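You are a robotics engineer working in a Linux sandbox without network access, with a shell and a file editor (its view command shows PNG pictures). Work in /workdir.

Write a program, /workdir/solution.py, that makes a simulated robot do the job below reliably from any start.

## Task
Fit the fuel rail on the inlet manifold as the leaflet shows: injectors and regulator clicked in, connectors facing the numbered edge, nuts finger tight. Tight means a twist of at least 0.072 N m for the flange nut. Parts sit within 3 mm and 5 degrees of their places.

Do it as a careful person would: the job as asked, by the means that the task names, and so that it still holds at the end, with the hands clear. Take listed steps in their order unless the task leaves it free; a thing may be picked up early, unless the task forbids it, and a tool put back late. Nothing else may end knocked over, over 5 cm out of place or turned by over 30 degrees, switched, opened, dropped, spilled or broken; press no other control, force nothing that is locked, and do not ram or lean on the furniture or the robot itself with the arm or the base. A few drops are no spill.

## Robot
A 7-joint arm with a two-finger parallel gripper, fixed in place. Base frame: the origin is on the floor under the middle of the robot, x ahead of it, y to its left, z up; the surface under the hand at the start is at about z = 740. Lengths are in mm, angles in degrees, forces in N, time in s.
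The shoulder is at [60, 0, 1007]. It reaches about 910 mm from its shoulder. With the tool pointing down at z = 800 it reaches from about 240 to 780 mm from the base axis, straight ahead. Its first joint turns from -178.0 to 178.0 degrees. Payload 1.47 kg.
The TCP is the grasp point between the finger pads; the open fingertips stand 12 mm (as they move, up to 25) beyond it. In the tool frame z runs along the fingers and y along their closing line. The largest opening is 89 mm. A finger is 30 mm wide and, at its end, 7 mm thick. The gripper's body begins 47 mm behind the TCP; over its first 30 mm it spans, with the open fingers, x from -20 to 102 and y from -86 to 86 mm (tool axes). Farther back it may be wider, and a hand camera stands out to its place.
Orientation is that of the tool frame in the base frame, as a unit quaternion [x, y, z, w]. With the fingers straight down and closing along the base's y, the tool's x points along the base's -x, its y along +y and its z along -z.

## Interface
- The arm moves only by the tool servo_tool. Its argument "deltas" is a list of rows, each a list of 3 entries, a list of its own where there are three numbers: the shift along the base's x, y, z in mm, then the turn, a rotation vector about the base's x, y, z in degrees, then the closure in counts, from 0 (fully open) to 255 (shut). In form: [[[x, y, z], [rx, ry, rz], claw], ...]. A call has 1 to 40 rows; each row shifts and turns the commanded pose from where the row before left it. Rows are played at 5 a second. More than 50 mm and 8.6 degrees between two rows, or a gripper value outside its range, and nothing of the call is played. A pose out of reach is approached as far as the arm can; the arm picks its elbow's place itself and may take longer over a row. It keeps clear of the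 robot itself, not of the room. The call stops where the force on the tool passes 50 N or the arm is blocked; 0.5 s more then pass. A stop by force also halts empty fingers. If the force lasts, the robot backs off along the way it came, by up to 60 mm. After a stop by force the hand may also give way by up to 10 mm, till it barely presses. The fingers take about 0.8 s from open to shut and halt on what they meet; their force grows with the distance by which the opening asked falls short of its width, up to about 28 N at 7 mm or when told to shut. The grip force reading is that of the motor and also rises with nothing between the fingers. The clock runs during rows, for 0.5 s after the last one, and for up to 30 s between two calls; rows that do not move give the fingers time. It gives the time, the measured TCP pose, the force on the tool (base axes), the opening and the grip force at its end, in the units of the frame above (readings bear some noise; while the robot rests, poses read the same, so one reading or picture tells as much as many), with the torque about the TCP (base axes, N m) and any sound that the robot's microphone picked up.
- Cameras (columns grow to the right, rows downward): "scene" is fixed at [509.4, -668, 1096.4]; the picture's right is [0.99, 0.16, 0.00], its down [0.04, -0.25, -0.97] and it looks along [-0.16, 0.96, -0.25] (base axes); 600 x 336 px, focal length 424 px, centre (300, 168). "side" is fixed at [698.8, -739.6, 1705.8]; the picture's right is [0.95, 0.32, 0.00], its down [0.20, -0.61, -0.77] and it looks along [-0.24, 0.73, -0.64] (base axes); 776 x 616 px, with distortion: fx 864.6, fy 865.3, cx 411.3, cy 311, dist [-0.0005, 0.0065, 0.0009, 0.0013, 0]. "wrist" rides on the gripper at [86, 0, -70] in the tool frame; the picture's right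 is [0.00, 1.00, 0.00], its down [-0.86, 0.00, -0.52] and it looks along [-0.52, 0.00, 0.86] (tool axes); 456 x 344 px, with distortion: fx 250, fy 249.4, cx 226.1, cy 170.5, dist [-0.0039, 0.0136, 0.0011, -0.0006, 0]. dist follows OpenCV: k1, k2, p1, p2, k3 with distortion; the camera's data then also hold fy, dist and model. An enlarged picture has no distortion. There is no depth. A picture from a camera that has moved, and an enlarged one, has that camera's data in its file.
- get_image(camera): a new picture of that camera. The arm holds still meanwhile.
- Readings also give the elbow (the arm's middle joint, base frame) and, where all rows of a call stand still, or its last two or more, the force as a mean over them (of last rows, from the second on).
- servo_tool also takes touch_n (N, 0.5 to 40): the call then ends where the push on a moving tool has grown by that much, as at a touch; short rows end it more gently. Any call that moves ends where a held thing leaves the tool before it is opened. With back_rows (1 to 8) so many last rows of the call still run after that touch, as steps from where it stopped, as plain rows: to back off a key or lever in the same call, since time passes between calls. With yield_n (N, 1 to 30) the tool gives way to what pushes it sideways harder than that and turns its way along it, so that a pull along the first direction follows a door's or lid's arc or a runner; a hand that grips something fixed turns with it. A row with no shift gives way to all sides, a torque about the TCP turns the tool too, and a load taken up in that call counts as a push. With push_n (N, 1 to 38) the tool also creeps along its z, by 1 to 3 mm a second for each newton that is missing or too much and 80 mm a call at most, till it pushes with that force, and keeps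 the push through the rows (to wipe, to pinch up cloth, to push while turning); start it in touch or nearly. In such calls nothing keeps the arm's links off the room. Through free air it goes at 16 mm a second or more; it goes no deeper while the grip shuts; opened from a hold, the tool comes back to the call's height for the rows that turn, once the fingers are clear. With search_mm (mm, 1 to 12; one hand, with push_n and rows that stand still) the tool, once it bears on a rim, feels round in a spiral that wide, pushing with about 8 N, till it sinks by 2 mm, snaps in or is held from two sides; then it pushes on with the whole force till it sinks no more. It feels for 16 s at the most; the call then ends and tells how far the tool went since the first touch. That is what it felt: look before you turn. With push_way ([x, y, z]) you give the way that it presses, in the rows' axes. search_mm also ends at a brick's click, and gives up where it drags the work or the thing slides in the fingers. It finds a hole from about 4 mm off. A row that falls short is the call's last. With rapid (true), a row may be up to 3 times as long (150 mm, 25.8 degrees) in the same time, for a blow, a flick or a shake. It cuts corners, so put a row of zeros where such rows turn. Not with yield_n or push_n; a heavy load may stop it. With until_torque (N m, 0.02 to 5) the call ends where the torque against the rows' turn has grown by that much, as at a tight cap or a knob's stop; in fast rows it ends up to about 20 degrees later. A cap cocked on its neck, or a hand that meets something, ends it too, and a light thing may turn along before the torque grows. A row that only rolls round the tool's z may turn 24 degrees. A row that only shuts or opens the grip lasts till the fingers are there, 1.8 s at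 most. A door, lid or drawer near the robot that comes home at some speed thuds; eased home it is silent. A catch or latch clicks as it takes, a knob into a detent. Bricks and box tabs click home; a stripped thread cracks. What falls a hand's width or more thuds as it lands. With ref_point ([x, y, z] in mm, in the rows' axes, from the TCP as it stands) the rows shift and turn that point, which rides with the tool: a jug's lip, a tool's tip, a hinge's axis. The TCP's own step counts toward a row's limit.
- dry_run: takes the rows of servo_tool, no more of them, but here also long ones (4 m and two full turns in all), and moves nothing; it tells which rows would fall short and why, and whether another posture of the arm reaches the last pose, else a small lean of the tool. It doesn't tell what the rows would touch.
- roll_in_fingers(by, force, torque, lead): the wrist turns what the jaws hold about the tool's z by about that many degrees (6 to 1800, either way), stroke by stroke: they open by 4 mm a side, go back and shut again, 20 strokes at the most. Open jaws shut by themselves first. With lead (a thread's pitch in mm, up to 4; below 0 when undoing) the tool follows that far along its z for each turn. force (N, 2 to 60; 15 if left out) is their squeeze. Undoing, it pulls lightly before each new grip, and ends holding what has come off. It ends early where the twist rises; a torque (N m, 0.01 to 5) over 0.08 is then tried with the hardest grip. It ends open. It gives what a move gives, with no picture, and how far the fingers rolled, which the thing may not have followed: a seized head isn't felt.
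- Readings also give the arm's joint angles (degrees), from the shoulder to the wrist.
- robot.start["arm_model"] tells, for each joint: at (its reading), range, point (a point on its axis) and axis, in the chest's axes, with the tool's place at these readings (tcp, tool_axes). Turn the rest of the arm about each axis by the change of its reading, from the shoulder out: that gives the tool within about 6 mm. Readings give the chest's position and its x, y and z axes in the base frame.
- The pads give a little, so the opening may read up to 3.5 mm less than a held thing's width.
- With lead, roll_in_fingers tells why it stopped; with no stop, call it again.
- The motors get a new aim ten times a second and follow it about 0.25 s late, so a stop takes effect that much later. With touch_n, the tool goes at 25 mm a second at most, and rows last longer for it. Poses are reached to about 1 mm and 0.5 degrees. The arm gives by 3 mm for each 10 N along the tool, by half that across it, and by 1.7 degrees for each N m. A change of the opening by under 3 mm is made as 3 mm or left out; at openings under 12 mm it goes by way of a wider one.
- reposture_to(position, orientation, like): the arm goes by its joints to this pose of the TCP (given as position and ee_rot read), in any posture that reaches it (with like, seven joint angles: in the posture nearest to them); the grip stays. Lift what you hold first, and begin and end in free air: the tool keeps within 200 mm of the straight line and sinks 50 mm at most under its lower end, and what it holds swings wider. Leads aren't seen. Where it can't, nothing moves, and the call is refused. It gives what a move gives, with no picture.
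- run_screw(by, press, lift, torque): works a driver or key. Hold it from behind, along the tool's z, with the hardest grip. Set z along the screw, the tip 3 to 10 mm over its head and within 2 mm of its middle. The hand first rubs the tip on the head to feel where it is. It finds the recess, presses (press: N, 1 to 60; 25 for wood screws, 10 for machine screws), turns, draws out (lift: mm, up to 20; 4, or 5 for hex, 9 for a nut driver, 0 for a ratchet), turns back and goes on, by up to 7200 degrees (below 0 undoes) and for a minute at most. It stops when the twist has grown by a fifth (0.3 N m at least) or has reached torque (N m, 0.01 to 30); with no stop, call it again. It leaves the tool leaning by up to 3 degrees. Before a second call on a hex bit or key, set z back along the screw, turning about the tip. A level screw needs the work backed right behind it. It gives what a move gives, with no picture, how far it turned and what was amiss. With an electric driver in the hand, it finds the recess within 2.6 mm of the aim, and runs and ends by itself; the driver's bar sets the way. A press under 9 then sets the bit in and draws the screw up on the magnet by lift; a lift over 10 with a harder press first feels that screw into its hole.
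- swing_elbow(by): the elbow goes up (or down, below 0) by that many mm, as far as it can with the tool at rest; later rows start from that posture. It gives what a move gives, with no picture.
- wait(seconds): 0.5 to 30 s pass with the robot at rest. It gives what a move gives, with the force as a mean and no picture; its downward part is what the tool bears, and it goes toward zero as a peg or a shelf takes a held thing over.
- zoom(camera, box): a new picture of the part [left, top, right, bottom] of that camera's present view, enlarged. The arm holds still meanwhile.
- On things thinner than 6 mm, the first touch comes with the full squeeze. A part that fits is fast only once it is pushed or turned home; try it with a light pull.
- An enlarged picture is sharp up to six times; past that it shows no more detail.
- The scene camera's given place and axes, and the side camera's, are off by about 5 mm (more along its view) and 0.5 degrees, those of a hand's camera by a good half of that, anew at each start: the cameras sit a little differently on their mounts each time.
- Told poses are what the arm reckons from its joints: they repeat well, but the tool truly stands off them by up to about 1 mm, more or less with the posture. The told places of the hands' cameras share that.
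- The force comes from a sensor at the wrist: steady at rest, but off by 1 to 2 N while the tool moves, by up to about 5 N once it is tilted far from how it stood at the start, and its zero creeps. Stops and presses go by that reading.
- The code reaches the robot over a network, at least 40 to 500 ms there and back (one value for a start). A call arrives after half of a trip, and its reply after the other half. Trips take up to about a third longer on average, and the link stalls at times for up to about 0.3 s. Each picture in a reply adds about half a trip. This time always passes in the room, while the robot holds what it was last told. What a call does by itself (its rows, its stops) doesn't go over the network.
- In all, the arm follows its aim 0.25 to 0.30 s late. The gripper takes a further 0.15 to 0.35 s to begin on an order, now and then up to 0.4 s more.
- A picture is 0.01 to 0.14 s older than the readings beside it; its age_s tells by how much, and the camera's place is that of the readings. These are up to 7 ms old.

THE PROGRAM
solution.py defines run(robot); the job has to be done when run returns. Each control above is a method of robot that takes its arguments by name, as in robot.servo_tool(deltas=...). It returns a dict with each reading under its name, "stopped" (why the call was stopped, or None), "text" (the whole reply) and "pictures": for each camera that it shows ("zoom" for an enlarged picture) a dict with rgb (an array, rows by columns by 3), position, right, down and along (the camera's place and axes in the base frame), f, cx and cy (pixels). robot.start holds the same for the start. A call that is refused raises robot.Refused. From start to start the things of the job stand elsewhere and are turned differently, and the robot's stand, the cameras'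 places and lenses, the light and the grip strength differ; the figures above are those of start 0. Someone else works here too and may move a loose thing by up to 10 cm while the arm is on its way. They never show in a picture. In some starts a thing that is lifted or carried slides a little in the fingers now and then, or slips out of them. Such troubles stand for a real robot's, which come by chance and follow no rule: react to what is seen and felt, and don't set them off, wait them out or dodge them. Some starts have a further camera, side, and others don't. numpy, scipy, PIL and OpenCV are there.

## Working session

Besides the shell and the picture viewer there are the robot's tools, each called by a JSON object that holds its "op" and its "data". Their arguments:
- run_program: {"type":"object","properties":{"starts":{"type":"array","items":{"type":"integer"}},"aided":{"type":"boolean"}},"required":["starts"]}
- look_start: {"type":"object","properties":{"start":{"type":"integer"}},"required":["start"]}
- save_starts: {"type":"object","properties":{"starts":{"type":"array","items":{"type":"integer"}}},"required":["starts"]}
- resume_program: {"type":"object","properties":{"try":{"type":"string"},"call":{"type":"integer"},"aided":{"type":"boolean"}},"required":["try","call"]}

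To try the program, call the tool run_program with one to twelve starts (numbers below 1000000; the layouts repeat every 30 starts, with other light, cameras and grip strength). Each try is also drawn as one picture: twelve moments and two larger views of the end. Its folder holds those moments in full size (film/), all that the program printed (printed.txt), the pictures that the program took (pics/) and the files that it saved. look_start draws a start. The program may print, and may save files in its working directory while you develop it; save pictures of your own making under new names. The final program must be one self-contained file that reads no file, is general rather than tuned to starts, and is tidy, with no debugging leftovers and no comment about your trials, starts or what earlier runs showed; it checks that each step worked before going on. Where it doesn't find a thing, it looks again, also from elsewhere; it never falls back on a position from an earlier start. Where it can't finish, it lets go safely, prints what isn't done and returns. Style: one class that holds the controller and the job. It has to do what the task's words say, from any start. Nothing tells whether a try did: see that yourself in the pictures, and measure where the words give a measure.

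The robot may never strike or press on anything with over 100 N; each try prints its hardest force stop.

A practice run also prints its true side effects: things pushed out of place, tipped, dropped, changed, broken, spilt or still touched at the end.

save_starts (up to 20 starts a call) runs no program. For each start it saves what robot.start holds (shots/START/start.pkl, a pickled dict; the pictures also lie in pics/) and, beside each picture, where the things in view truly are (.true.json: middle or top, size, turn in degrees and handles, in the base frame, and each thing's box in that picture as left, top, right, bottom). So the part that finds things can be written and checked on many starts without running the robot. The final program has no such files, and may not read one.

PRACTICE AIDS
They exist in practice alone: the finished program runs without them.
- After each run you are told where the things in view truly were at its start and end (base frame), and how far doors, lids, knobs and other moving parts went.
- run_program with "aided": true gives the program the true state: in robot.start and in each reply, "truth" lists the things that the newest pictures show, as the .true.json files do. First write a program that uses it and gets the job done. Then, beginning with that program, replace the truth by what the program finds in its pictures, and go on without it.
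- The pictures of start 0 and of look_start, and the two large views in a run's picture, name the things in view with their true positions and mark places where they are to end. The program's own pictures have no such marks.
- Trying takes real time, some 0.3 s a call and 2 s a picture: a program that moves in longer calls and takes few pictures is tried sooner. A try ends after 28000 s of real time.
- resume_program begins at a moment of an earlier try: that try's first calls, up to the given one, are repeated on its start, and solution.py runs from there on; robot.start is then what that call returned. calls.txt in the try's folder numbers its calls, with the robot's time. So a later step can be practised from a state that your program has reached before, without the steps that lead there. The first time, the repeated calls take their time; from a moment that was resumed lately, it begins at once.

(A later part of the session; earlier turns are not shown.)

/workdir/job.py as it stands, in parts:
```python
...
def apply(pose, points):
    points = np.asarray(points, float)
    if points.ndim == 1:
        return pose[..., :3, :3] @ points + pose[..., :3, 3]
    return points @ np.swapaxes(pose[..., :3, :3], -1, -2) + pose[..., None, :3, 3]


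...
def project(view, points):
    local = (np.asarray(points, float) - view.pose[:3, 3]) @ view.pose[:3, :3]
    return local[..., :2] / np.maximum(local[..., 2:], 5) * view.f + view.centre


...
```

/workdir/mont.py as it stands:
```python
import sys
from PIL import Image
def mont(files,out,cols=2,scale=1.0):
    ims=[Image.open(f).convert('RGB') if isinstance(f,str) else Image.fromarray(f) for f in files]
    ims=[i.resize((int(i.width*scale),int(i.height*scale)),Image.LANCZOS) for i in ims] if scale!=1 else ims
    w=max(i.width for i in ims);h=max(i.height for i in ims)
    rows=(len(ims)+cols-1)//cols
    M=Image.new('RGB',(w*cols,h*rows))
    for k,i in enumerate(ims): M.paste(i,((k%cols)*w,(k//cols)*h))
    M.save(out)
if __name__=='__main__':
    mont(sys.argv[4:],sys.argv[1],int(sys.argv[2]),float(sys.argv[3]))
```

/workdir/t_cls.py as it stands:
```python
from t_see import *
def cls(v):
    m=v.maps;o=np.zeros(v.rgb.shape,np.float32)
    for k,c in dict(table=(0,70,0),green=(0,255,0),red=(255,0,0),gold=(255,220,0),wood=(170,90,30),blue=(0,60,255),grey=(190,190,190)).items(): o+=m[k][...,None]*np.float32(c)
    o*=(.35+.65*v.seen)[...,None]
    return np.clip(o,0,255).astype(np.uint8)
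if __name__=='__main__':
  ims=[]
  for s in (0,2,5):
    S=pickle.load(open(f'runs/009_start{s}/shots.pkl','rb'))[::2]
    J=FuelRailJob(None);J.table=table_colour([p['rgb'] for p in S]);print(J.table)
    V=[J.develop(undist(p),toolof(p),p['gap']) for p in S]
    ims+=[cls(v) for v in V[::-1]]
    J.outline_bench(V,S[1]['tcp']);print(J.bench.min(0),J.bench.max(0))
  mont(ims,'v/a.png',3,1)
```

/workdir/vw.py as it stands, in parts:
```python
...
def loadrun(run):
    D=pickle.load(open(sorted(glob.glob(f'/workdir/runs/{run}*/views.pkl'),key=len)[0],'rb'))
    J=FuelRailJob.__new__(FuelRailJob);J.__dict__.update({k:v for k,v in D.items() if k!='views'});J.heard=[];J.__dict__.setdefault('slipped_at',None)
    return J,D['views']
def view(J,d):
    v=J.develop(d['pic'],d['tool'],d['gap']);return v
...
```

{"op": "run_program", "data": {"starts": [100,101,102,103,104,105,106,107,108,109,110,111], "aided": false}}

```text
start 100: the program ran to its end; ended at 1485 s after 568 calls; force stops 0; side effects: none; picture: runs/033_start100/film.png
truly, at the start (base frame, mm): fuel rail middle [357.0, -170.0, 762.0], turned 113.0 degrees; rail spacer middle [334.0, -507.0, 750.0], turned 83.0 degrees; rail spacer middle [523.0, -384.0, 750.0], turned -35.0 degrees; fuel injector middle [391.0, 291.0, 750.0], turned -148.0 degrees; fuel injector middle [331.0, 181.0, 750.0], turned 177.0 degrees; fuel injector middle [478.0, 132.0, 750.0], turned 58.0 degrees; fuel injector middle [580.0, 214.0, 750.0], turned -18.0 degrees; pressure regulator middle [707.0, -297.0, 761.0], turned -10.0 degrees; flange nut middle [392.0, -461.0, 745.0], turned 164.0 degrees; flange nut middle [741.0, -337.0, 745.0], turned -28.0 degrees; regulator block middle [550.0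, -480.0, 751.0], turned -90.0 degrees
truly, at the end (base frame, mm): fuel rail middle [487.0, -136.0, 850.0], turned -90.0 degrees; rail spacer middle [503.0, -54.0, 843.0], turned 143.0 degrees; rail spacer middle [502.0, -246.0, 843.0], turned -35.0 degrees; fuel injector middle [463.0, -6.0, 806.0], turned -89.0 degrees; fuel injector middle [463.0, -102.0, 806.0], turned -90.0 degrees; fuel injector middle [463.0, -294.0, 806.0], turned -89.0 degrees; fuel injector middle [463.0, -198.0, 806.0], turned -88.0 degrees; pressure regulator middle [471.0, -318.0, 892.0], turned 31.0 degrees; flange nut middle [503.0, -54.0, 864.0], turned -158.0 degrees; flange nut middle [503.0, -246.0, 864.0], turned 140.0 degrees; regulator block middle [550.0, -480.0, 751.0], turned -90.0 degrees
Trying again: the injector slipped.
Trying again: the regulator slipped.
All parts are fitted.

start 101: the program ran to its end; ended at 1687 s after 668 calls; force stops 0; side effects: none; picture: runs/033_start101/film.png
truly, at the start (base frame, mm): fuel rail middle [399.0, 187.0, 762.0], turned -50.0 degrees; rail spacer middle [862.0, -69.0, 750.0], turned -118.0 degrees; rail spacer middle [654.0, -49.0, 750.0], turned 23.0 degrees; fuel injector middle [370.0, 359.0, 751.0], turned -137.0 degrees; fuel injector middle [203.0, 353.0, 750.0], turned -118.0 degrees; fuel injector middle [337.0, 497.0, 750.0], turned -23.0 degrees; fuel injector middle [473.0, 506.0, 753.0], turned 78.0 degrees; pressure regulator middle [716.0, 2.0, 761.0], turned -8.0 degrees; flange nut middle [572.0, 164.0, 745.0], turned -135.0 degrees; flange nut middle [601.0, 86.0, 745.0], turned -114.0 degrees; injector block middle [280.0, 556.0, 751.0], turned -33.0 degrees
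truly, at the end (base frame, mm): fuel rail middle [547.0, 283.0, 850.0], turned -45.0 degrees; rail spacer middle [636.0, 217.0, 843.0], turned -176.0 degrees; rail spacer middle [500.0, 353.0, 843.0], turned 53.0 degrees; fuel injector middle [506.0, 291.0, 806.0], turned -45.0 degrees; fuel injector middle [438.0, 359.0, 806.0], turned -45.0 degrees; fuel injector middle [642.0, 155.0, 806.0], turned -45.0 degrees; fuel injector middle [574.0, 223.0, 806.0], turned -45.0 degrees; pressure regulator middle [665.0, 144.0, 892.0], turned -36.0 degrees; flange nut middle [636.0, 217.0, 864.0], turned -95.0 degrees; flange nut middle [500.0, 353.0, 864.0], turned -94.0 degrees
Trying again: the injector slipped.
Trying again: the nut slipped.
Trying again: the fingers missed the nut.
All parts are fitted.

start 102: the program ran to its end; ended at 1463 s after 531 calls; force stops 0; side effects: none; picture: runs/033_start102/film.png
truly, at the start (base frame, mm): fuel rail middle [352.0, -33.0, 762.0], turned -89.0 degrees; rail spacer middle [286.0, -239.0, 750.0], turned 129.0 degrees; rail spacer middle [419.0, -111.0, 750.0], turned 43.0 degrees; fuel injector middle [380.0, 8.0, 750.0], turned -6.0 degrees; fuel injector middle [259.0, 108.0, 750.0], turned 118.0 degrees; fuel injector middle [366.0, 370.0, 750.0], turned -21.0 degrees; fuel injector middle [500.0, 411.0, 750.0], turned -7.0 degrees; pressure regulator middle [442.0, -335.0, 761.0], turned -124.0 degrees; flange nut middle [313.0, -348.0, 745.0], turned 156.0 degrees; flange nut middle [577.0, -419.0, 745.0], turned -69.0 degrees; regulator block middle [526.0, -333.0, 751.0], turned -66.0 degrees
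truly, at the end (base frame, mm): fuel rail middle [487.0, -36.0, 850.0], turned -90.0 degrees; rail spacer middle [502.0, 46.0, 843.0], turned 158.0 degrees; rail spacer middle [502.0, -146.0, 843.0], turned 14.0 degrees; fuel injector middle [463.0, -98.0, 806.0], turned -90.0 degrees; fuel injector middle [463.0, 94.0, 806.0], turned -90.0 degrees; fuel injector middle [463.0, -194.0, 806.0], turned -90.0 degrees; fuel injector middle [463.0, -2.0, 806.0], turned -89.0 degrees; pressure regulator middle [472.0, -218.0, 892.0], turned -21.0 degrees; flange nut middle [503.0, -146.0, 864.0], turned -173.0 degrees; flange nut middle [503.0, 46.0, 864.0], turned -52.0 degrees; regulator block middle [526.0, -333.0, 751.0], turned -66.0 degrees; fuel rail leaflet middle [781.0, -52.0, 873.0], turned -81.0 degrees
Trying again: the fingers missed the spacer.
All parts are fitted.

start 103: the program ran to its end; ended at 1434 s after 534 calls; force stops 0; side effects: none; picture: runs/033_start103/film.png
truly, at the start (base frame, mm): fuel rail middle [379.0, 193.0, 762.0], turned -46.0 degrees; rail spacer middle [638.0, 6.0, 750.0], turned 32.0 degrees; rail spacer middle [850.0, 128.0, 750.0], turned -50.0 degrees; fuel injector middle [332.0, 671.0, 750.0], turned 179.0 degrees; fuel injector middle [217.0, 686.0, 750.0], turned 137.0 degrees; fuel injector middle [309.0, 393.0, 761.0], turned -82.0 degrees; fuel injector middle [503.0, 465.0, 750.0], turned -18.0 degrees; pressure regulator middle [465.0, 175.0, 760.0], turned -31.0 degrees; flange nut middle [562.0, 6.0, 745.0], turned 86.0 degrees; flange nut middle [496.0, -4.0, 745.0], turned 172.0 degrees
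truly, at the end (base frame, mm): fuel rail middle [476.0, 283.0, 850.0], turned -45.0 degrees; rail spacer middle [429.0, 352.0, 843.0], turned 62.0 degrees; rail spacer middle [566.0, 217.0, 843.0], turned 69.0 degrees; fuel injector middle [503.0, 223.0, 806.0], turned -45.0 degrees; fuel injector middle [435.0, 291.0, 806.0], turned -46.0 degrees; fuel injector middle [571.0, 155.0, 806.0], turned -46.0 degrees; fuel injector middle [367.0, 358.0, 806.0], turned -45.0 degrees; pressure regulator middle [594.0, 144.0, 892.0], turned -152.0 degrees; flange nut middle [429.0, 353.0, 864.0], turned 99.0 degrees; flange nut middle [565.0, 217.0, 864.0], turned 178.0 degrees; regulator block middle [764.0, 85.0, 751.0], turned -45.0 degrees
All parts are fitted.

start 104: the program ran to its end; ended at 1363 s after 503 calls; force stops 0; side effects: none; picture: runs/033_start104/film.png
truly, at the start (base frame, mm): fuel rail middle [471.0, 138.0, 762.0], turned 138.0 degrees; rail spacer middle [467.0, -20.0, 750.0], turned -120.0 degrees; rail spacer middle [514.0, -47.0, 750.0], turned -134.0 degrees; fuel injector middle [289.0, 481.0, 753.0], turned 132.0 degrees; fuel injector middle [89.0, 424.0, 750.0], turned 31.0 degrees; fuel injector middle [361.0, 572.0, 750.0], turned 53.0 degrees; fuel injector middle [51.0, 558.0, 750.0], turned -120.0 degrees; pressure regulator middle [774.0, 21.0, 761.0], turned 110.0 degrees; flange nut middle [629.0, -33.0, 745.0], turned -7.0 degrees; flange nut middle [653.0, -88.0, 745.0], turned -129.0 degrees; injector block middle [184.0, 523.0, 751.0], turned -45.0 degrees
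truly, at the end (base frame, mm): fuel rail middle [440.0, 318.0, 850.0], turned -45.0 degrees; rail spacer middle [530.0, 252.0, 843.0], turned -90.0 degrees; rail spacer middle [394.0, 388.0, 843.0], turned -75.0 degrees; fuel injector middle [535.0, 190.0, 806.0], turned -45.0 degrees; fuel injector middle [332.0, 394.0, 806.0], turned -45.0 degrees; fuel injector middle [400.0, 326.0, 806.0], turned -44.0 degrees; fuel injector middle [468.0, 258.0, 806.0], turned -44.0 degrees; pressure regulator middle [558.0, 179.0, 892.0], turned -32.0 degrees; flange nut middle [530.0, 252.0, 864.0], turned 0.0 degrees; flange nut middle [394.0, 388.0, 864.0], turned -89.0 degrees; regulator block middle [728.0, 120.0, 751.0], turned -45.0 degrees
Trying again: the fingers missed the injector.
All parts are fitted.

start 105: the program ran to its end; ended at 1586 s after 635 calls; force stops 0; side effects: none; picture: runs/033_start105/film.png
truly, at the start (base frame, mm): fuel rail middle [312.0, -89.0, 762.0], turned -82.0 degrees; rail spacer middle [418.0, -104.0, 750.0], turned -162.0 degrees; rail spacer middle [567.0, -552.0, 750.0], turned -122.0 degrees; fuel injector middle [446.0, 284.0, 750.0], turned -173.0 degrees; fuel injector middle [350.0, 204.0, 750.0], turned 171.0 degrees; fuel injector middle [535.0, 132.0, 750.0], turned 171.0 degrees; fuel injector middle [425.0, 6.0, 753.0], turned 164.0 degrees; pressure regulator middle [352.0, -433.0, 761.0], turned -165.0 degrees; flange nut middle [467.0, -442.0, 745.0], turned 145.0 degrees; flange nut middle [323.0, -391.0, 745.0], turned -111.0 degrees; regulator block middle [550.0, -480.0, 751.0], turned -90.0 degrees
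truly, at the end (base frame, mm): fuel rail middle [487.0, -136.0, 850.0], turned -90.0 degrees; rail spacer middle [502.0, -54.0, 843.0], turned -161.0 degrees; rail spacer middle [502.0, -246.0, 843.0], turned 53.0 degrees; fuel injector middle [463.0, -6.0, 806.0], turned -90.0 degrees; fuel injector middle [463.0, -198.0, 806.0], turned -90.0 degrees; fuel injector middle [463.0, -102.0, 806.0], turned -89.0 degrees; fuel injector middle [463.0, -294.0, 806.0], turned -90.0 degrees; pressure regulator middle [472.0, -318.0, 892.0], turned -57.0 degrees; flange nut middle [503.0, -54.0, 864.0], turned 143.0 degrees; flange nut middle [503.0, -246.0, 864.0], turned -102.0 degrees; regulator block middle [550.0, -480.0, 751.0], turned -90.0 degrees
Trying again: the injector slipped.
Trying again: the spacer slipped.
Trying again: the spacer slipped.
Trying again: the spacer slipped.
All parts are fitted.

start 106: the program ran to its end; ended at 1300 s after 494 calls; force stops 0; side effects: none; picture: runs/033_start106/film.png
truly, at the start (base frame, mm): fuel rail middle [350.0, -71.0, 762.0], turned -85.0 degrees; rail spacer middle [516.0, -590.0, 750.0], turned 119.0 degrees; rail spacer middle [400.0, -496.0, 750.0], turned -76.0 degrees; fuel injector middle [538.0, 134.0, 750.0], turned 88.0 degrees; fuel injector middle [561.0, 298.0, 750.0], turned -160.0 degrees; fuel injector middle [429.0, 200.0, 750.0], turned 23.0 degrees; fuel injector middle [465.0, 114.0, 750.0], turned -11.0 degrees; pressure regulator middle [297.0, -386.0, 761.0], turned 128.0 degrees; flange nut middle [279.0, -279.0, 745.0], turned 49.0 degrees; flange nut middle [262.0, -516.0, 745.0], turned 153.0 degrees; regulator block middle [550.0, -480.0, 751.0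], turned -90.0 degrees
truly, at the end (base frame, mm): fuel rail middle [487.0, -136.0, 850.0], turned -90.0 degrees; rail spacer middle [503.0, -246.0, 843.0], turned -121.0 degrees; rail spacer middle [502.0, -54.0, 843.0], turned -20.0 degrees; fuel injector middle [463.0, -294.0, 806.0], turned -90.0 degrees; fuel injector middle [463.0, -102.0, 806.0], turned -89.0 degrees; fuel injector middle [463.0, -198.0, 806.0], turned -90.0 degrees; fuel injector middle [463.0, -6.0, 806.0], turned -90.0 degrees; pressure regulator middle [472.0, -318.0, 892.0], turned 78.0 degrees; flange nut middle [503.0, -246.0, 864.0], turned 57.0 degrees; flange nut middle [503.0, -54.0, 864.0], turned -162.0 degrees; regulator block middle [550.0, -480.0, 751.0], turned -90.0 degrees
All parts are fitted.

start 107: the program ran to its end; ended at 1426 s after 571 calls; force stops 0; side effects: none; picture: runs/033_start107/film.png
truly, at the start (base frame, mm): fuel rail middle [315.0, -144.0, 762.0], turned 78.0 degrees; rail spacer middle [300.0, -398.0, 750.0], turned -39.0 degrees; rail spacer middle [420.0, -234.0, 750.0], turned 154.0 degrees; fuel injector middle [400.0, 315.0, 750.0], turned -115.0 degrees; fuel injector middle [552.0, 362.0, 750.0], turned 44.0 degrees; fuel injector middle [563.0, 261.0, 750.0], turned 170.0 degrees; fuel injector middle [319.0, 203.0, 750.0], turned 119.0 degrees; pressure regulator middle [446.0, -392.0, 761.0], turned 88.0 degrees; flange nut middle [628.0, -380.0, 745.0], turned 80.0 degrees; flange nut middle [605.0, -323.0, 745.0], turned -142.0 degrees; injector block middle [476.0, 243.0, 751.0], turned -91.0 degrees
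truly, at the end (base frame, mm): fuel rail middle [486.0, -86.0, 850.0], turned -90.0 degrees; rail spacer middle [503.0, -4.0, 843.0], turned 22.0 degrees; rail spacer middle [503.0, -196.0, 843.0], turned 127.0 degrees; fuel injector middle [463.0, -52.0, 806.0], turned -91.0 degrees; fuel injector middle [463.0, 44.0, 806.0], turned -89.0 degrees; fuel injector middle [463.0, -244.0, 806.0], turned -89.0 degrees; fuel injector middle [463.0, -148.0, 806.0], turned -89.0 degrees; pressure regulator middle [471.0, -268.0, 892.0], turned -55.0 degrees; flange nut middle [503.0, -4.0, 864.0], turned 87.0 degrees; flange nut middle [503.0, -196.0, 864.0], turned -84.0 degrees; regulator block middle [501.0, -431.0, 751.0], turned -112.0 degrees; fuel rail leaflet middle [774.0, -79.0, 873.0], turned -101.0 degrees
Trying again: the spacer slipped.
Trying again: the fingers missed the nut.
All parts are fitted.

start 108: the program ran to its end; ended at 1719 s after 707 calls; force stops 0; side effects: none; picture: runs/033_start108/film.png
truly, at the start (base frame, mm): fuel rail middle [391.0, -36.0, 762.0], turned -90.0 degrees; rail spacer middle [480.0, -511.0, 750.0], turned 172.0 degrees; rail spacer middle [652.0, -284.0, 750.0], turned 11.0 degrees; fuel injector middle [554.0, 190.0, 752.0], turned 84.0 degrees; fuel injector middle [315.0, 128.0, 750.0], turned 133.0 degrees; fuel injector middle [465.0, 183.0, 750.0], turned -34.0 degrees; fuel injector middle [507.0, 413.0, 750.0], turned -12.0 degrees; pressure regulator middle [433.0, -326.0, 761.0], turned 31.0 degrees; flange nut middle [460.0, -107.0, 745.0], turned -38.0 degrees; flange nut middle [362.0, -389.0, 745.0], turned -103.0 degrees; injector block middle [500.0, 290.0, 751.0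], turned -90.0 degrees
truly, at the end (base frame, mm): fuel rail middle [537.0, -36.0, 850.0], turned -90.0 degrees; rail spacer middle [552.0, 46.0, 843.0], turned -155.0 degrees; rail spacer middle [552.0, -146.0, 843.0], turned 99.0 degrees; fuel injector middle [513.0, -194.0, 806.0], turned -90.0 degrees; fuel injector middle [513.0, -2.0, 806.0], turned -90.0 degrees; fuel injector middle [513.0, -98.0, 806.0], turned -90.0 degrees; fuel injector middle [513.0, 94.0, 806.0], turned -91.0 degrees; pressure regulator middle [522.0, -218.0, 892.0], turned 69.0 degrees; flange nut middle [553.0, -146.0, 864.0], turned 53.0 degrees; flange nut middle [553.0, 46.0, 864.0], turned -77.0 degrees; regulator block middle [600.0, -380.0, 751.0], turned -90.0 degrees
Trying again: the injector slipped.
Trying again: the injector did not go into its place.
Trying again: the spacer slipped.
Trying again: the spacer slipped.
All parts are fitted.

start 109: the program ran to its end; ended at 2447 s after 1168 calls; force stops 0; side effects: none; picture: runs/033_start109/film.png
truly, at the start (base frame, mm): fuel rail middle [396.0, 230.0, 762.0], turned 145.0 degrees; rail spacer middle [625.0, 23.0, 750.0], turned 154.0 degrees; rail spacer middle [628.0, 148.0, 750.0], turned -146.0 degrees; fuel injector middle [77.0, 523.0, 750.0], turned -90.0 degrees; fuel injector middle [91.0, 665.0, 750.0], turned 118.0 degrees; fuel injector middle [109.0, 430.0, 750.0], turned -65.0 degrees; fuel injector middle [228.0, 503.0, 750.0], turned 65.0 degrees; pressure regulator middle [739.0, 311.0, 761.0], turned -44.0 degrees; flange nut middle [658.0, 214.0, 745.0], turned -103.0 degrees; flange nut middle [606.0, 406.0, 745.0], turned -69.0 degrees; injector block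 middle [193.0, 587.0, 751.0], turned -19.0 degrees; fuel rail leaflet middle [589.0, 621.0, 873.0], turned -44.0 degrees
truly, at the end (base frame, mm): fuel rail middle [440.0, 389.0, 850.0], turned -45.0 degrees; rail spacer middle [530.0, 323.0, 843.0], turned -171.0 degrees; rail spacer middle [393.0, 459.0, 843.0], turned -115.0 degrees; fuel injector middle [467.0, 329.0, 806.0], turned -46.0 degrees; fuel injector middle [400.0, 397.0, 806.0], turned -45.0 degrees; fuel injector middle [332.0, 465.0, 806.0], turned -45.0 degrees; fuel injector middle [535.0, 261.0, 806.0], turned -45.0 degrees; pressure regulator middle [739.0, 311.0, 761.0], turned -44.0 degrees; flange nut middle [394.0, 459.0, 864.0], turned -95.0 degrees; injector block middle [193.0, 585.0, 751.0], turned -20.0 degrees; fuel rail leaflet middle [589.0, 621.0, 873.0], turned -44.0 degrees
Trying again: no nut can be taken.
Trying again: no nut can be taken.
Trying again: no nut can be taken.
Trying again: no nut can be taken.
Trying again: no nut can be taken.
Trying again: no nut can be taken.
Trying again: no nut can be taken.
Trying again: no nut can be taken.
Trying again: no nut can be taken.
Trying again: no nut can be taken.
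Trying again: no nut can be taken.
Trying again: no nut can be taken.
Not fitted: nut 2, regulator.

start 110: the program ran to its end; ended at 1449 s after 520 calls; force stops 0; side effects: none; picture: runs/033_start110/film.png
truly, at the start (base frame, mm): fuel rail middle [504.0, 189.0, 762.0], turned -46.0 degrees; rail spacer middle [660.0, -67.0, 750.0], turned -164.0 degrees; rail spacer middle [793.0, 141.0, 750.0], turned 146.0 degrees; fuel injector middle [171.0, 582.0, 750.0], turned 112.0 degrees; fuel injector middle [204.0, 359.0, 750.0], turned -25.0 degrees; fuel injector middle [329.0, 494.0, 754.0], turned 163.0 degrees; fuel injector middle [167.0, 426.0, 750.0], turned -26.0 degrees; pressure regulator middle [839.0, 19.0, 761.0], turned -46.0 degrees; flange nut middle [730.0, -130.0, 745.0], turned -108.0 degrees; flange nut middle [635.0, -17.0, 745.0], turned -171.0 degrees
truly, at the end (base frame, mm): fuel rail middle [511.0, 318.0, 850.0], turned -45.0 degrees; rail spacer middle [464.0, 388.0, 843.0], turned -130.0 degrees; rail spacer middle [600.0, 252.0, 843.0], turned -96.0 degrees; fuel injector middle [403.0, 394.0, 806.0], turned -45.0 degrees; fuel injector middle [470.0, 326.0, 806.0], turned -45.0 degrees; fuel injector middle [606.0, 190.0, 806.0], turned -46.0 degrees; fuel injector middle [538.0, 258.0, 806.0], turned -45.0 degrees; pressure regulator middle [629.0, 179.0, 892.0], turned 144.0 degrees; flange nut middle [465.0, 388.0, 864.0], turned -64.0 degrees; flange nut middle [600.0, 252.0, 864.0], turned -140.0 degrees; regulator block middle [741.0, 81.0, 751.0], turned -38.0 degrees; fuel rail leaflet middle [751.0, 424.0, 873.0], turned -50.0 degrees
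All parts are fitted.

start 111: the program ran to its end; ended at 1905 s after 695 calls; force stops 0; side effects: regulator on the floor; picture: runs/033_start111/film.png
truly, at the start (base frame, mm): fuel rail middle [513.0, -15.0, 762.0], turned -91.0 degrees; rail spacer middle [423.0, -88.0, 750.0], turned 3.0 degrees; rail spacer middle [725.0, -240.0, 750.0], turned 158.0 degrees; fuel injector middle [360.0, 99.0, 750.0], turned -121.0 degrees; fuel injector middle [519.0, 398.0, 750.0], turned 11.0 degrees; fuel injector middle [550.0, 320.0, 750.0], turned -10.0 degrees; fuel injector middle [566.0, 269.0, 750.0], turned -50.0 degrees; pressure regulator middle [402.0, -456.0, 761.0], turned -35.0 degrees; flange nut middle [585.0, -487.0, 745.0], turned -156.0 degrees; flange nut middle [573.0, -297.0, 745.0], turned 57.0 degrees
truly, at the end (base frame, mm): fuel rail middle [587.0, -36.0, 850.0], turned -90.0 degrees; rail spacer middle [602.0, -146.0, 843.0], turned 5.0 degrees; rail spacer middle [602.0, 46.0, 843.0], turned -171.0 degrees; fuel injector middle [563.0, -2.0, 806.0], turned -91.0 degrees; fuel injector middle [563.0, 94.0, 806.0], turned -88.0 degrees; fuel injector middle [563.0, -98.0, 806.0], turned -88.0 degrees; fuel injector middle [563.0, -194.0, 806.0], turned -90.0 degrees; pressure regulator middle [206.0, -196.0, 24.0], turned -44.0 degrees; flange nut middle [603.0, 46.0, 864.0], turned -120.0 degrees; flange nut middle [603.0, -146.0, 864.0], turned 53.0 degrees; regulator block middle [650.0, -380.0, 751.0], turned -90.0 degrees
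Trying again: the regulator slipped.
Trying again: the regulator slipped.
Trying again: no regulator can be taken.
Trying again: no regulator can be taken.
Trying again: no regulator can be taken.
Trying again: no regulator can be taken.
Trying again: no regulator can be taken.
Trying again: no regulator can be taken.
Trying again: no regulator can be taken.
Trying again: no regulator can be taken.
Trying again: no regulator can be taken.
Trying again: no regulator can be taken.
Not fitted: regulator.
```

View /workdir/runs/033_start109/film.png

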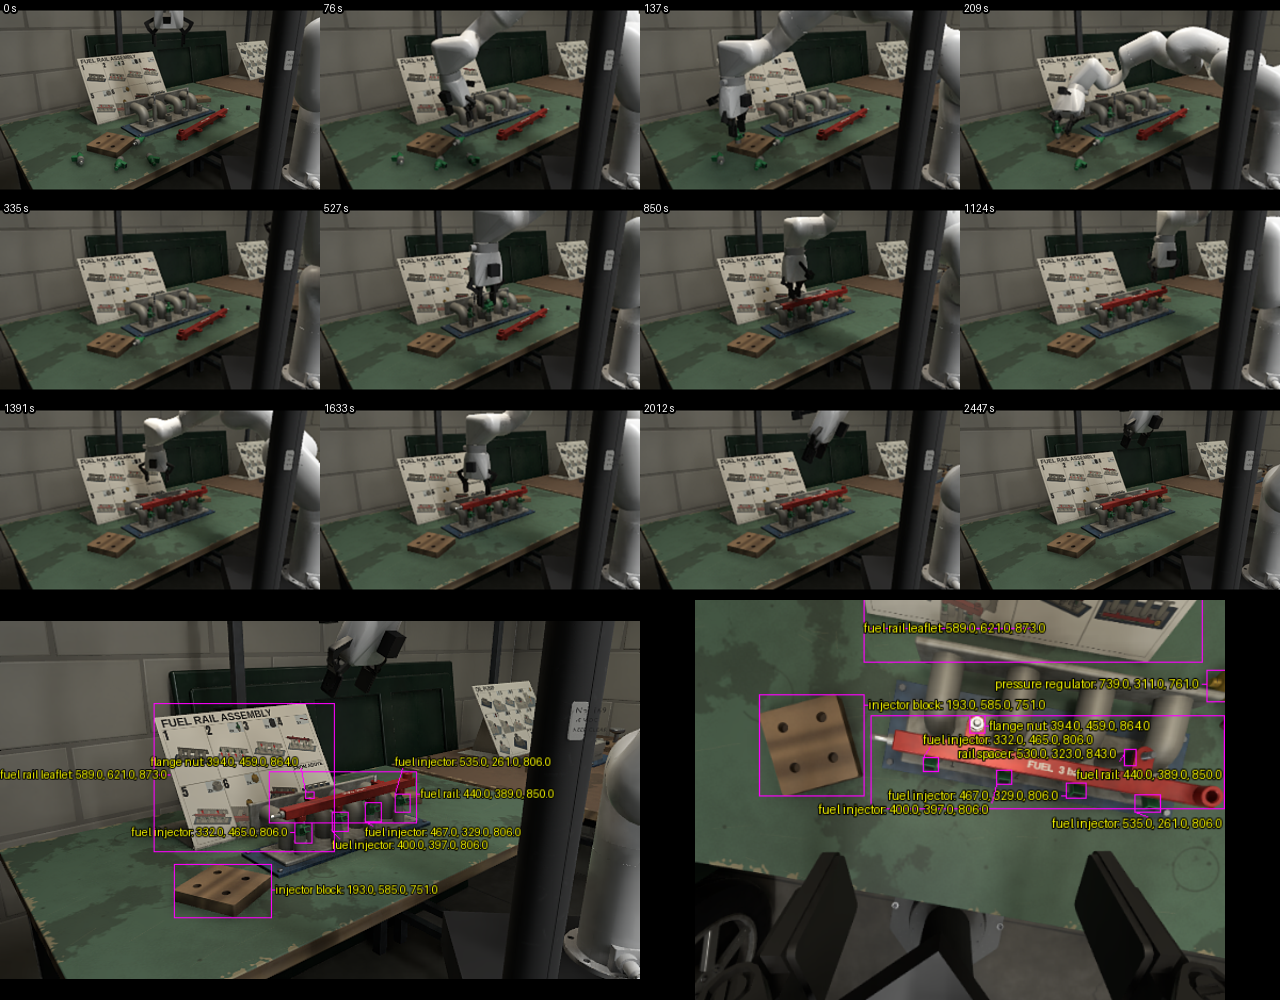

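View /workdir/runs/033_start111/film.png

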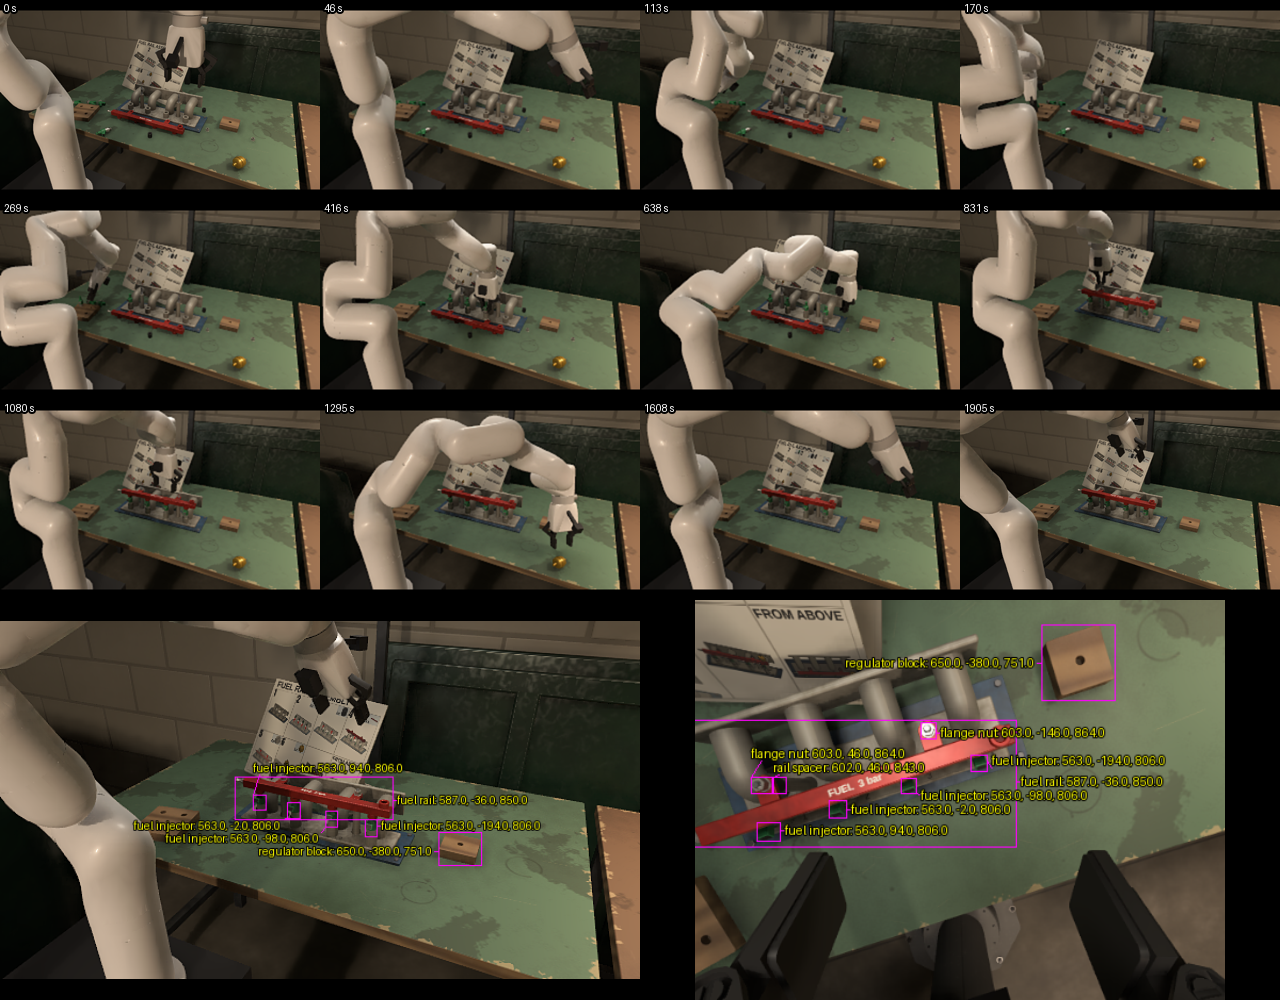

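```bash
cd /workdir; ls runs/033_start109/pics | wc -l; ls runs/033_start109/pics | sed -n '200,260p' | tr '\n' ' '; ls -d runs/*start79 runs/*start19; grep -c . runs/033_start109/calls.txt
```

```text
714
1205_zoom.png 1208_zoom.json 1208_zoom.png 1211_zoom.json 1211_zoom.png 1213_zoom.json 1213_zoom.png 1216_zoom.json 1216_zoom.png 1218_zoom.json 1218_zoom.png 1221_zoom.json 1221_zoom.png 1223_zoom.json 1223_zoom.png 1226_zoom.json 1226_zoom.png 1228_zoom.json 1228_zoom.png 123_zoom.json 123_zoom.png 126_zoom.json 126_zoom.png 145_zoom.json 145_zoom.png 147_zoom.json 147_zoom.png 149_zoom.json 149_zoom.png 153_zoom.json 153_zoom.png 156_zoom.json 156_zoom.png 159_zoom.json 159_zoom.png 181_zoom.json 181_zoom.png 184_zoom.json 184_zoom.png 201_zoom.json 201_zoom.png 204_zoom.json 204_zoom.png 223_zoom.json 223_zoom.png 225_zoom.json 225_zoom.png 227_zoom.json 227_zoom.png 230_zoom.json 230_zoom.png 234_zoom.json 234_zoom.png 236_zoom.json 236_zoom.png 257_zoom.json 257_zoom.png 260_zoom.json 260_zoom.png 276_zoom.json 276_zoom.png runs/027_start79
runs/028_start79
1168ls: cannot access 'runs/*start19': No such file or directory
```

```bash
cd /workdir && grep -n "survey\|nut\|Trying" runs/028_start79/log.txt | cut -c1-200 | head -40; cat sh.py; ls runs/033_start109/pics/*.png | sed 's/.*\///; s/_zoom.png//' | sort -n | tr '\n' ' '
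```

```text
3:[31 56s] survey inj1 reg2 rai2 reg3 inj0 inj1 inj1 inj0 spa1 spa2 nut2 spa514(30) spa167(31) spa407(31)
40:[373 702s] survey inj1 reg2 rai2 reg1 inj1 inj1 inj1 inj1 spa2 spa1 nut2 spa502(15) spa514(29) spa339(31)
48:[439 834s] survey inj1 reg2 rai2 inj0 inj0 inj0 inj1 spa1 spa1 nut2 spa140(13) nut399(18) nut395(19)
54:[475 915s] survey inj1 reg2 rai2 inj0 inj0 inj0 inj1 spa1 spa1 nut2 spa514(20) spa322(25) spa502(25)
56:[495 952s] survey inj1 reg2 rai2 inj1 inj1 inj0 inj1 spa1 spa1 nut2 spa501(23) spa514(24) spa322(29)
68:[600 1149s] survey inj1 reg2 rai2 inj1 inj1 inj0 inj0 spa1 spa1 nut2 spa500(23) spa514(23) spa339(27)
80:[702 1351s] survey inj1 reg2 rai2 inj1 inj1 inj0 inj0 spa2 spa2 nut2 spa500(24) spa514(25) spa337(26)
92:[804 1539s] survey inj1 reg2 rai2 inj0 inj0 inj0 inj0 spa1 spa1 nut2 spa514(24) spa322(25) spa500(26)
104:[904 1727s] survey inj1 reg2 rai2 inj1 inj1 inj1 inj0 spa2 spa2 nut2 spa500(21) spa514(24) spa337(26)
110:[937 1791s] survey inj1 reg2 rai2 inj1 inj1 inj0 inj1 spa1 spa2 nut2 spa204(12) spa170(13) spa126(23)
112:[957 1829s] survey inj1 reg2 rai2 inj1 inj1 inj1 inj0 spa1 spa1 nut1 spa170(9) spa202(14) spa125(24)
124:[1057 2017s] survey inj1 reg2 rai2 inj0 inj1 inj0 inj0 spa1 spa1 nut2 spa169(12) spa205(15) spa125(23)
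132:[1143 2166s] survey inj1 reg2 rai2 inj1 inj0 inj0 inj0 spa1 spa1 nut2 spa169(11) spa205(15) spa125(22)
140:[1227 2317s] survey inj1 reg2 rai2 inj1 inj0 inj0 inj0 spa1 spa2 nut2 nut271(14) spa210(16) spa125(21)
148:[1312 2469s] survey inj1 reg2 rai2 inj1 inj1 inj1 inj1 spa1 spa1 nut2 spa169(10) spa204(15) spa125(23)
156:[1399 2622s] survey inj1 reg2 rai2 inj0 inj1 inj0 inj0 spa1 spa2 nut2 spa167(11) spa205(15) spa125(22)
165:[1472 2748s] survey inj1 reg2 rai2 inj1 inj0 inj1 inj240(40) spa1 spa1 nut2 spa322(20) spa167(21) spa125(23)
167:[1493 2786s] survey inj1 reg2 rai2 inj1 inj0 inj0 spa1 spa1 nut2 spa167(17) spa202(23) spa126(23)
175:[1579 2944s] survey inj1 reg2 rai2 inj0 inj0 inj1 spa2 spa1 nut2 spa167(19) spa125(23) spa207(24)
184:[1665 3091s] survey inj1 reg2 rai2 inj1 inj1 inj0 spa1 spa1 nut2 spa502(14) spa513(26) spa339(28)
186:[1685 3127s] survey inj1 reg2 rai2 inj1 inj1 inj0 spa1 spa1 nut2 spa500(12) spa514(27) spa337(29)
198:[1785 3309s] survey inj1 reg2 rai2 inj1 inj0 inj1 spa1 spa2 nut2 spa502(12) spa322(26) spa514(28)
206:[1870 3459s] survey inj1 reg2 rai2 inj1 inj0 inj0 spa2 spa2 nut2 spa500(12) spa409(28) spa337(29)
212:[1919 3546s] survey inj1 reg2 rai2 inj1 inj0 inj1 spa1 spa1 nut1 spa502(25) spa337(27) spa514(28)
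214:[1939 3583s] survey inj1 reg2 rai2 inj0 inj0 inj1 spa1 spa1 nut2 spa500(27) spa514(28) spa407(33)
import sys,pickle
from mont import mont
def load(run): 
    import glob
    return pickle.load(open(glob.glob(f'/workdir/runs/{run:03d}_*/shots.pkl')[0],'rb'))
if __name__=='__main__':
    S=load(int(sys.argv[1])); idx=eval(sys.argv[2]); mont([S[i]['rgb'] for i in idx],sys.argv[5] if len(sys.argv)>5 else 'v/a.png',int(sys.argv[3]),float(sys.argv[4]))
000_scene.png 000_side.png 000_wrist.png 003 006 008 011 013 016 018 021 023 027 031 033 036 038 041 044 048 050 070 072 094 096 098 101 105 107 123 126 145 147 149 153 156 159 181 184 201 204 223 225 227 230 234 236 257 260 276 278 296 299 302 304 306 309 311 325 327 330 332 334 337 339 355 357 360 363 379 381 383 385 388 390 392 395 398 412 414 430 432 435 438 440 443 445 448 450 453 455 461 463 466 469 471 473 475 478 480 482 486 488 491 493 497 499 504 506 513 515 517 520 522 524 526 530 532 534 537 539 542 544 547 550 553 555 558 560 567 570 572 575 577 579 582 585 588 590 598 600 603 605 609 611 614 616 619 621 627 629 636 638 641 644 646 648 650 653 655 657 660 662 665 667 670 672 675 677 680 683 686 688 692 695 701 703 705 708 710 712 715 718 720 722 726 729 732 735 738 740 743 745 748 750 753 756 759 761 764 767 773 776 779 782 784 786 788 791 793 795 798 800 804 807 811 814 817 819 824 826 829 831 835 837 840 842 849 852 854 857 859 861 864 867 870 872 877 879 883 885 889 892 895 898 901 903 906 908 912 914 918 922 929 931 934 936 938 940 942 945 947 949 952 954 958 960 963 965 968 970 976 979 982 984 991 993 1000 1002 1008 1011 1014 1017 1020 1022 1024 1027 1029 1031 1034 1036 1039 1041 1044 1046 1050 1053 1056 1058 1062 1064 1072 1074 1080 1082 1088 1090 1093 1095 1097 1099 1101 1104 1106 1108 1111 1113 1117 1119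 1123 1126 1129 1131 1134 1136 1139 1142 1146 1149 1153 1156 1163 1165 1167 1170 1172 1174 1176 1179 1181 1183 1187 1189 1192 1194 1198 1200 1205 1208 1211 1213 1216 1218 1221 1223 1226 1228 
```

```bash
cd /workdir && cat t_all.py | head -40; cat vw.py; cat lay.py; cat mont.py
```

```text
from t_pl import *
RUNS='022_start60 023_start61 022_start62 022_start63 023_start64 022_start65 022_start66 022_start67 027_start68 022_start69 023_start70 023_start71 023_start72 023_start73 023_start74 023_start75 023_start76 023_start77 023_start78 027_start79 027_start80 027_start81 027_start82 027_start83 027_start84 027_start85 027_start86 027_start87 027_start88 027_start89'.split()
def first(l):
    f=min(glob.glob(f'runs/{RUNS[l]}/state_*.pkl'),key=lambda f:int(f.split('_')[-1][:-4]))
    J=load_state(f);J.tries=0;J.slipped_at=None;J.mirages=[];J.held=None
    for p in J.things: p.__dict__.setdefault('doubt',0);p.__dict__.setdefault('moves',0);p.__dict__.setdefault('askew',False)
    return J
if __name__=='__main__':
  for l in range(30):
    J=first(l);R=lambda p:round(norm((p-J.shoulder)[:2]));M=J.manifold.pose
    b,=J.all_of('injector block')
    near=[(p.kind[:3],*np.round(apply(inv(M),middle(p))[:2]).astype(int).tolist()) for p in J.things if not p.fixed and p.doubt<20 and 'block' not in p.kind and J.room(middle(p)[None],0,[J.manifold])[0]<30+0 or (not p.fixed and p.doubt<20 and apply(inv(M),middle(p))[1]>-75)]
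    print(l,round(heading(M[:3,0])),'boss',[R(apply(M,x)) for x in BOSSES],'holes',sorted(R(h) for h in apply(b.pose,HOLES)),near)
import sys,glob
from t_see import *
from t_cls import cls
def loadrun(run):
    D=pickle.load(open(sorted(glob.glob(f'/workdir/runs/{run}*/views.pkl'),key=len)[0],'rb'))
    J=FuelRailJob.__new__(FuelRailJob);J.__dict__.update({k:v for k,v in D.items() if k!='views'});J.heard=[];J.__dict__.setdefault('slipped_at',None)
    return J,D['views']
def view(J,d):
    v=J.develop(d['pic'],d['tool'],d['gap']);return v
def truthof(d):
    T=d['truth'];return T['things'] if isinstance(T,dict) else T
if __name__=='__main__':
    J,V=loadrun(sys.argv[1]);idx=eval(sys.argv[2]);mode=sys.argv[5] if len(sys.argv)>5 else 'o';ims=[]
    print(len(V),[(i,V[i]['n']) for i in idx])
    for i in idx:
        v=view(J,V[i]);j=i%len(V)
        th=pickle.loads(V[j+1]['things']) if j+1<len(V) else J.things
        if 'f' in mode: th=J.things
        if 'o' in mode or 'f' in mode: ims.append(draw(v,[t for t in th if t.kind!='manifold' or 'm' in mode]))
        if 'r' in mode: ims.append(np.clip(255*(v.rgb/255.)**.75,0,255).astype(np.uint8))
        if 'c' in mode: ims.append(cls(v))
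    mont(ims,'v/a.png',int(sys.argv[3]),float(sys.argv[4]))
import json,pickle,numpy as np
def truth(s):
    T={}
    for c in ['scene','wrist','side']:
        for t in json.load(open(f'/workdir/shots/{s}/pics/000_{c}.true.json'))['things']: T[(t['name'],tuple(t['centre']))]=t
    return [t for k,t in sorted(T.items())]
def start(s): return pickle.load(open(f'/workdir/shots/{s}/start.pkl','rb'))
import sys
from PIL import Image
def mont(files,out,cols=2,scale=1.0):
    ims=[Image.open(f).convert('RGB') if isinstance(f,str) else Image.fromarray(f) for f in files]
    ims=[i.resize((int(i.width*scale),int(i.height*scale)),Image.LANCZOS) for i in ims] if scale!=1 else ims
    w=max(i.width for i in ims);h=max(i.height for i in ims)
    rows=(len(ims)+cols-1)//cols
    M=Image.new('RGB',(w*cols,h*rows))
    for k,i in enumerate(ims): M.paste(i,((k%cols)*w,(k//cols)*h))
    M.save(out)
if __name__=='__main__':
    mont(sys.argv[4:],sys.argv[1],int(sys.argv[2]),float(sys.argv[3]))
```

```bash
cd /workdir && cat > t_h.py <<'E'
from vw import *
from lay import truth
J,V=loadrun('028_start79')
print([ (i,d['n']) for i,d in enumerate(V[:20])])
P=np.array([606,406,748.])
ims=[]
for i,d in enumerate(V[:20]):
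    if 18<=d['n']<=31:
        J.things=[t for t in J.things]
        v=view(J,d);im=np.clip(255*(v.rgb/255.)**.75,0,255).astype(np.uint8).copy()
        p=project(v,P);print(i,v.rgb.shape,p.round(),apply(inv(J.manifold.pose),v.pose[:3,3]).round())
        cv2.circle(im,np.int32(p).tolist(),14,(255,0,255),1);ims.append(im)
mont(ims,'v/a.png',3,1.0)
E
python3 t_h.py
```

```text
[(0, 3), (1, 5), (2, 7), (3, 9), (4, 11), (5, 13), (6, 15), (7, 17), (8, 19), (9, 21), (10, 24), (11, 26), (12, 28), (13, 31), (14, 34), (15, 36), (16, 102), (17, 104), (18, 120), (19, 122)]
8 (347, 456, 3) [165. 138.] [173.  63. 425.]
9 (347, 456, 3) [389. 169.] [-167.   68.  423.]
10 (347, 456, 3) [563. 313.] [-460. -106.  424.]
11 (347, 456, 3) [545. 140.] [-296. -196.  418.]
12 (347, 456, 3) [284. -16.] [  2. -88. 419.]
13 (347, 456, 3) [-21.  63.] [ 294. -207.  418.]
```

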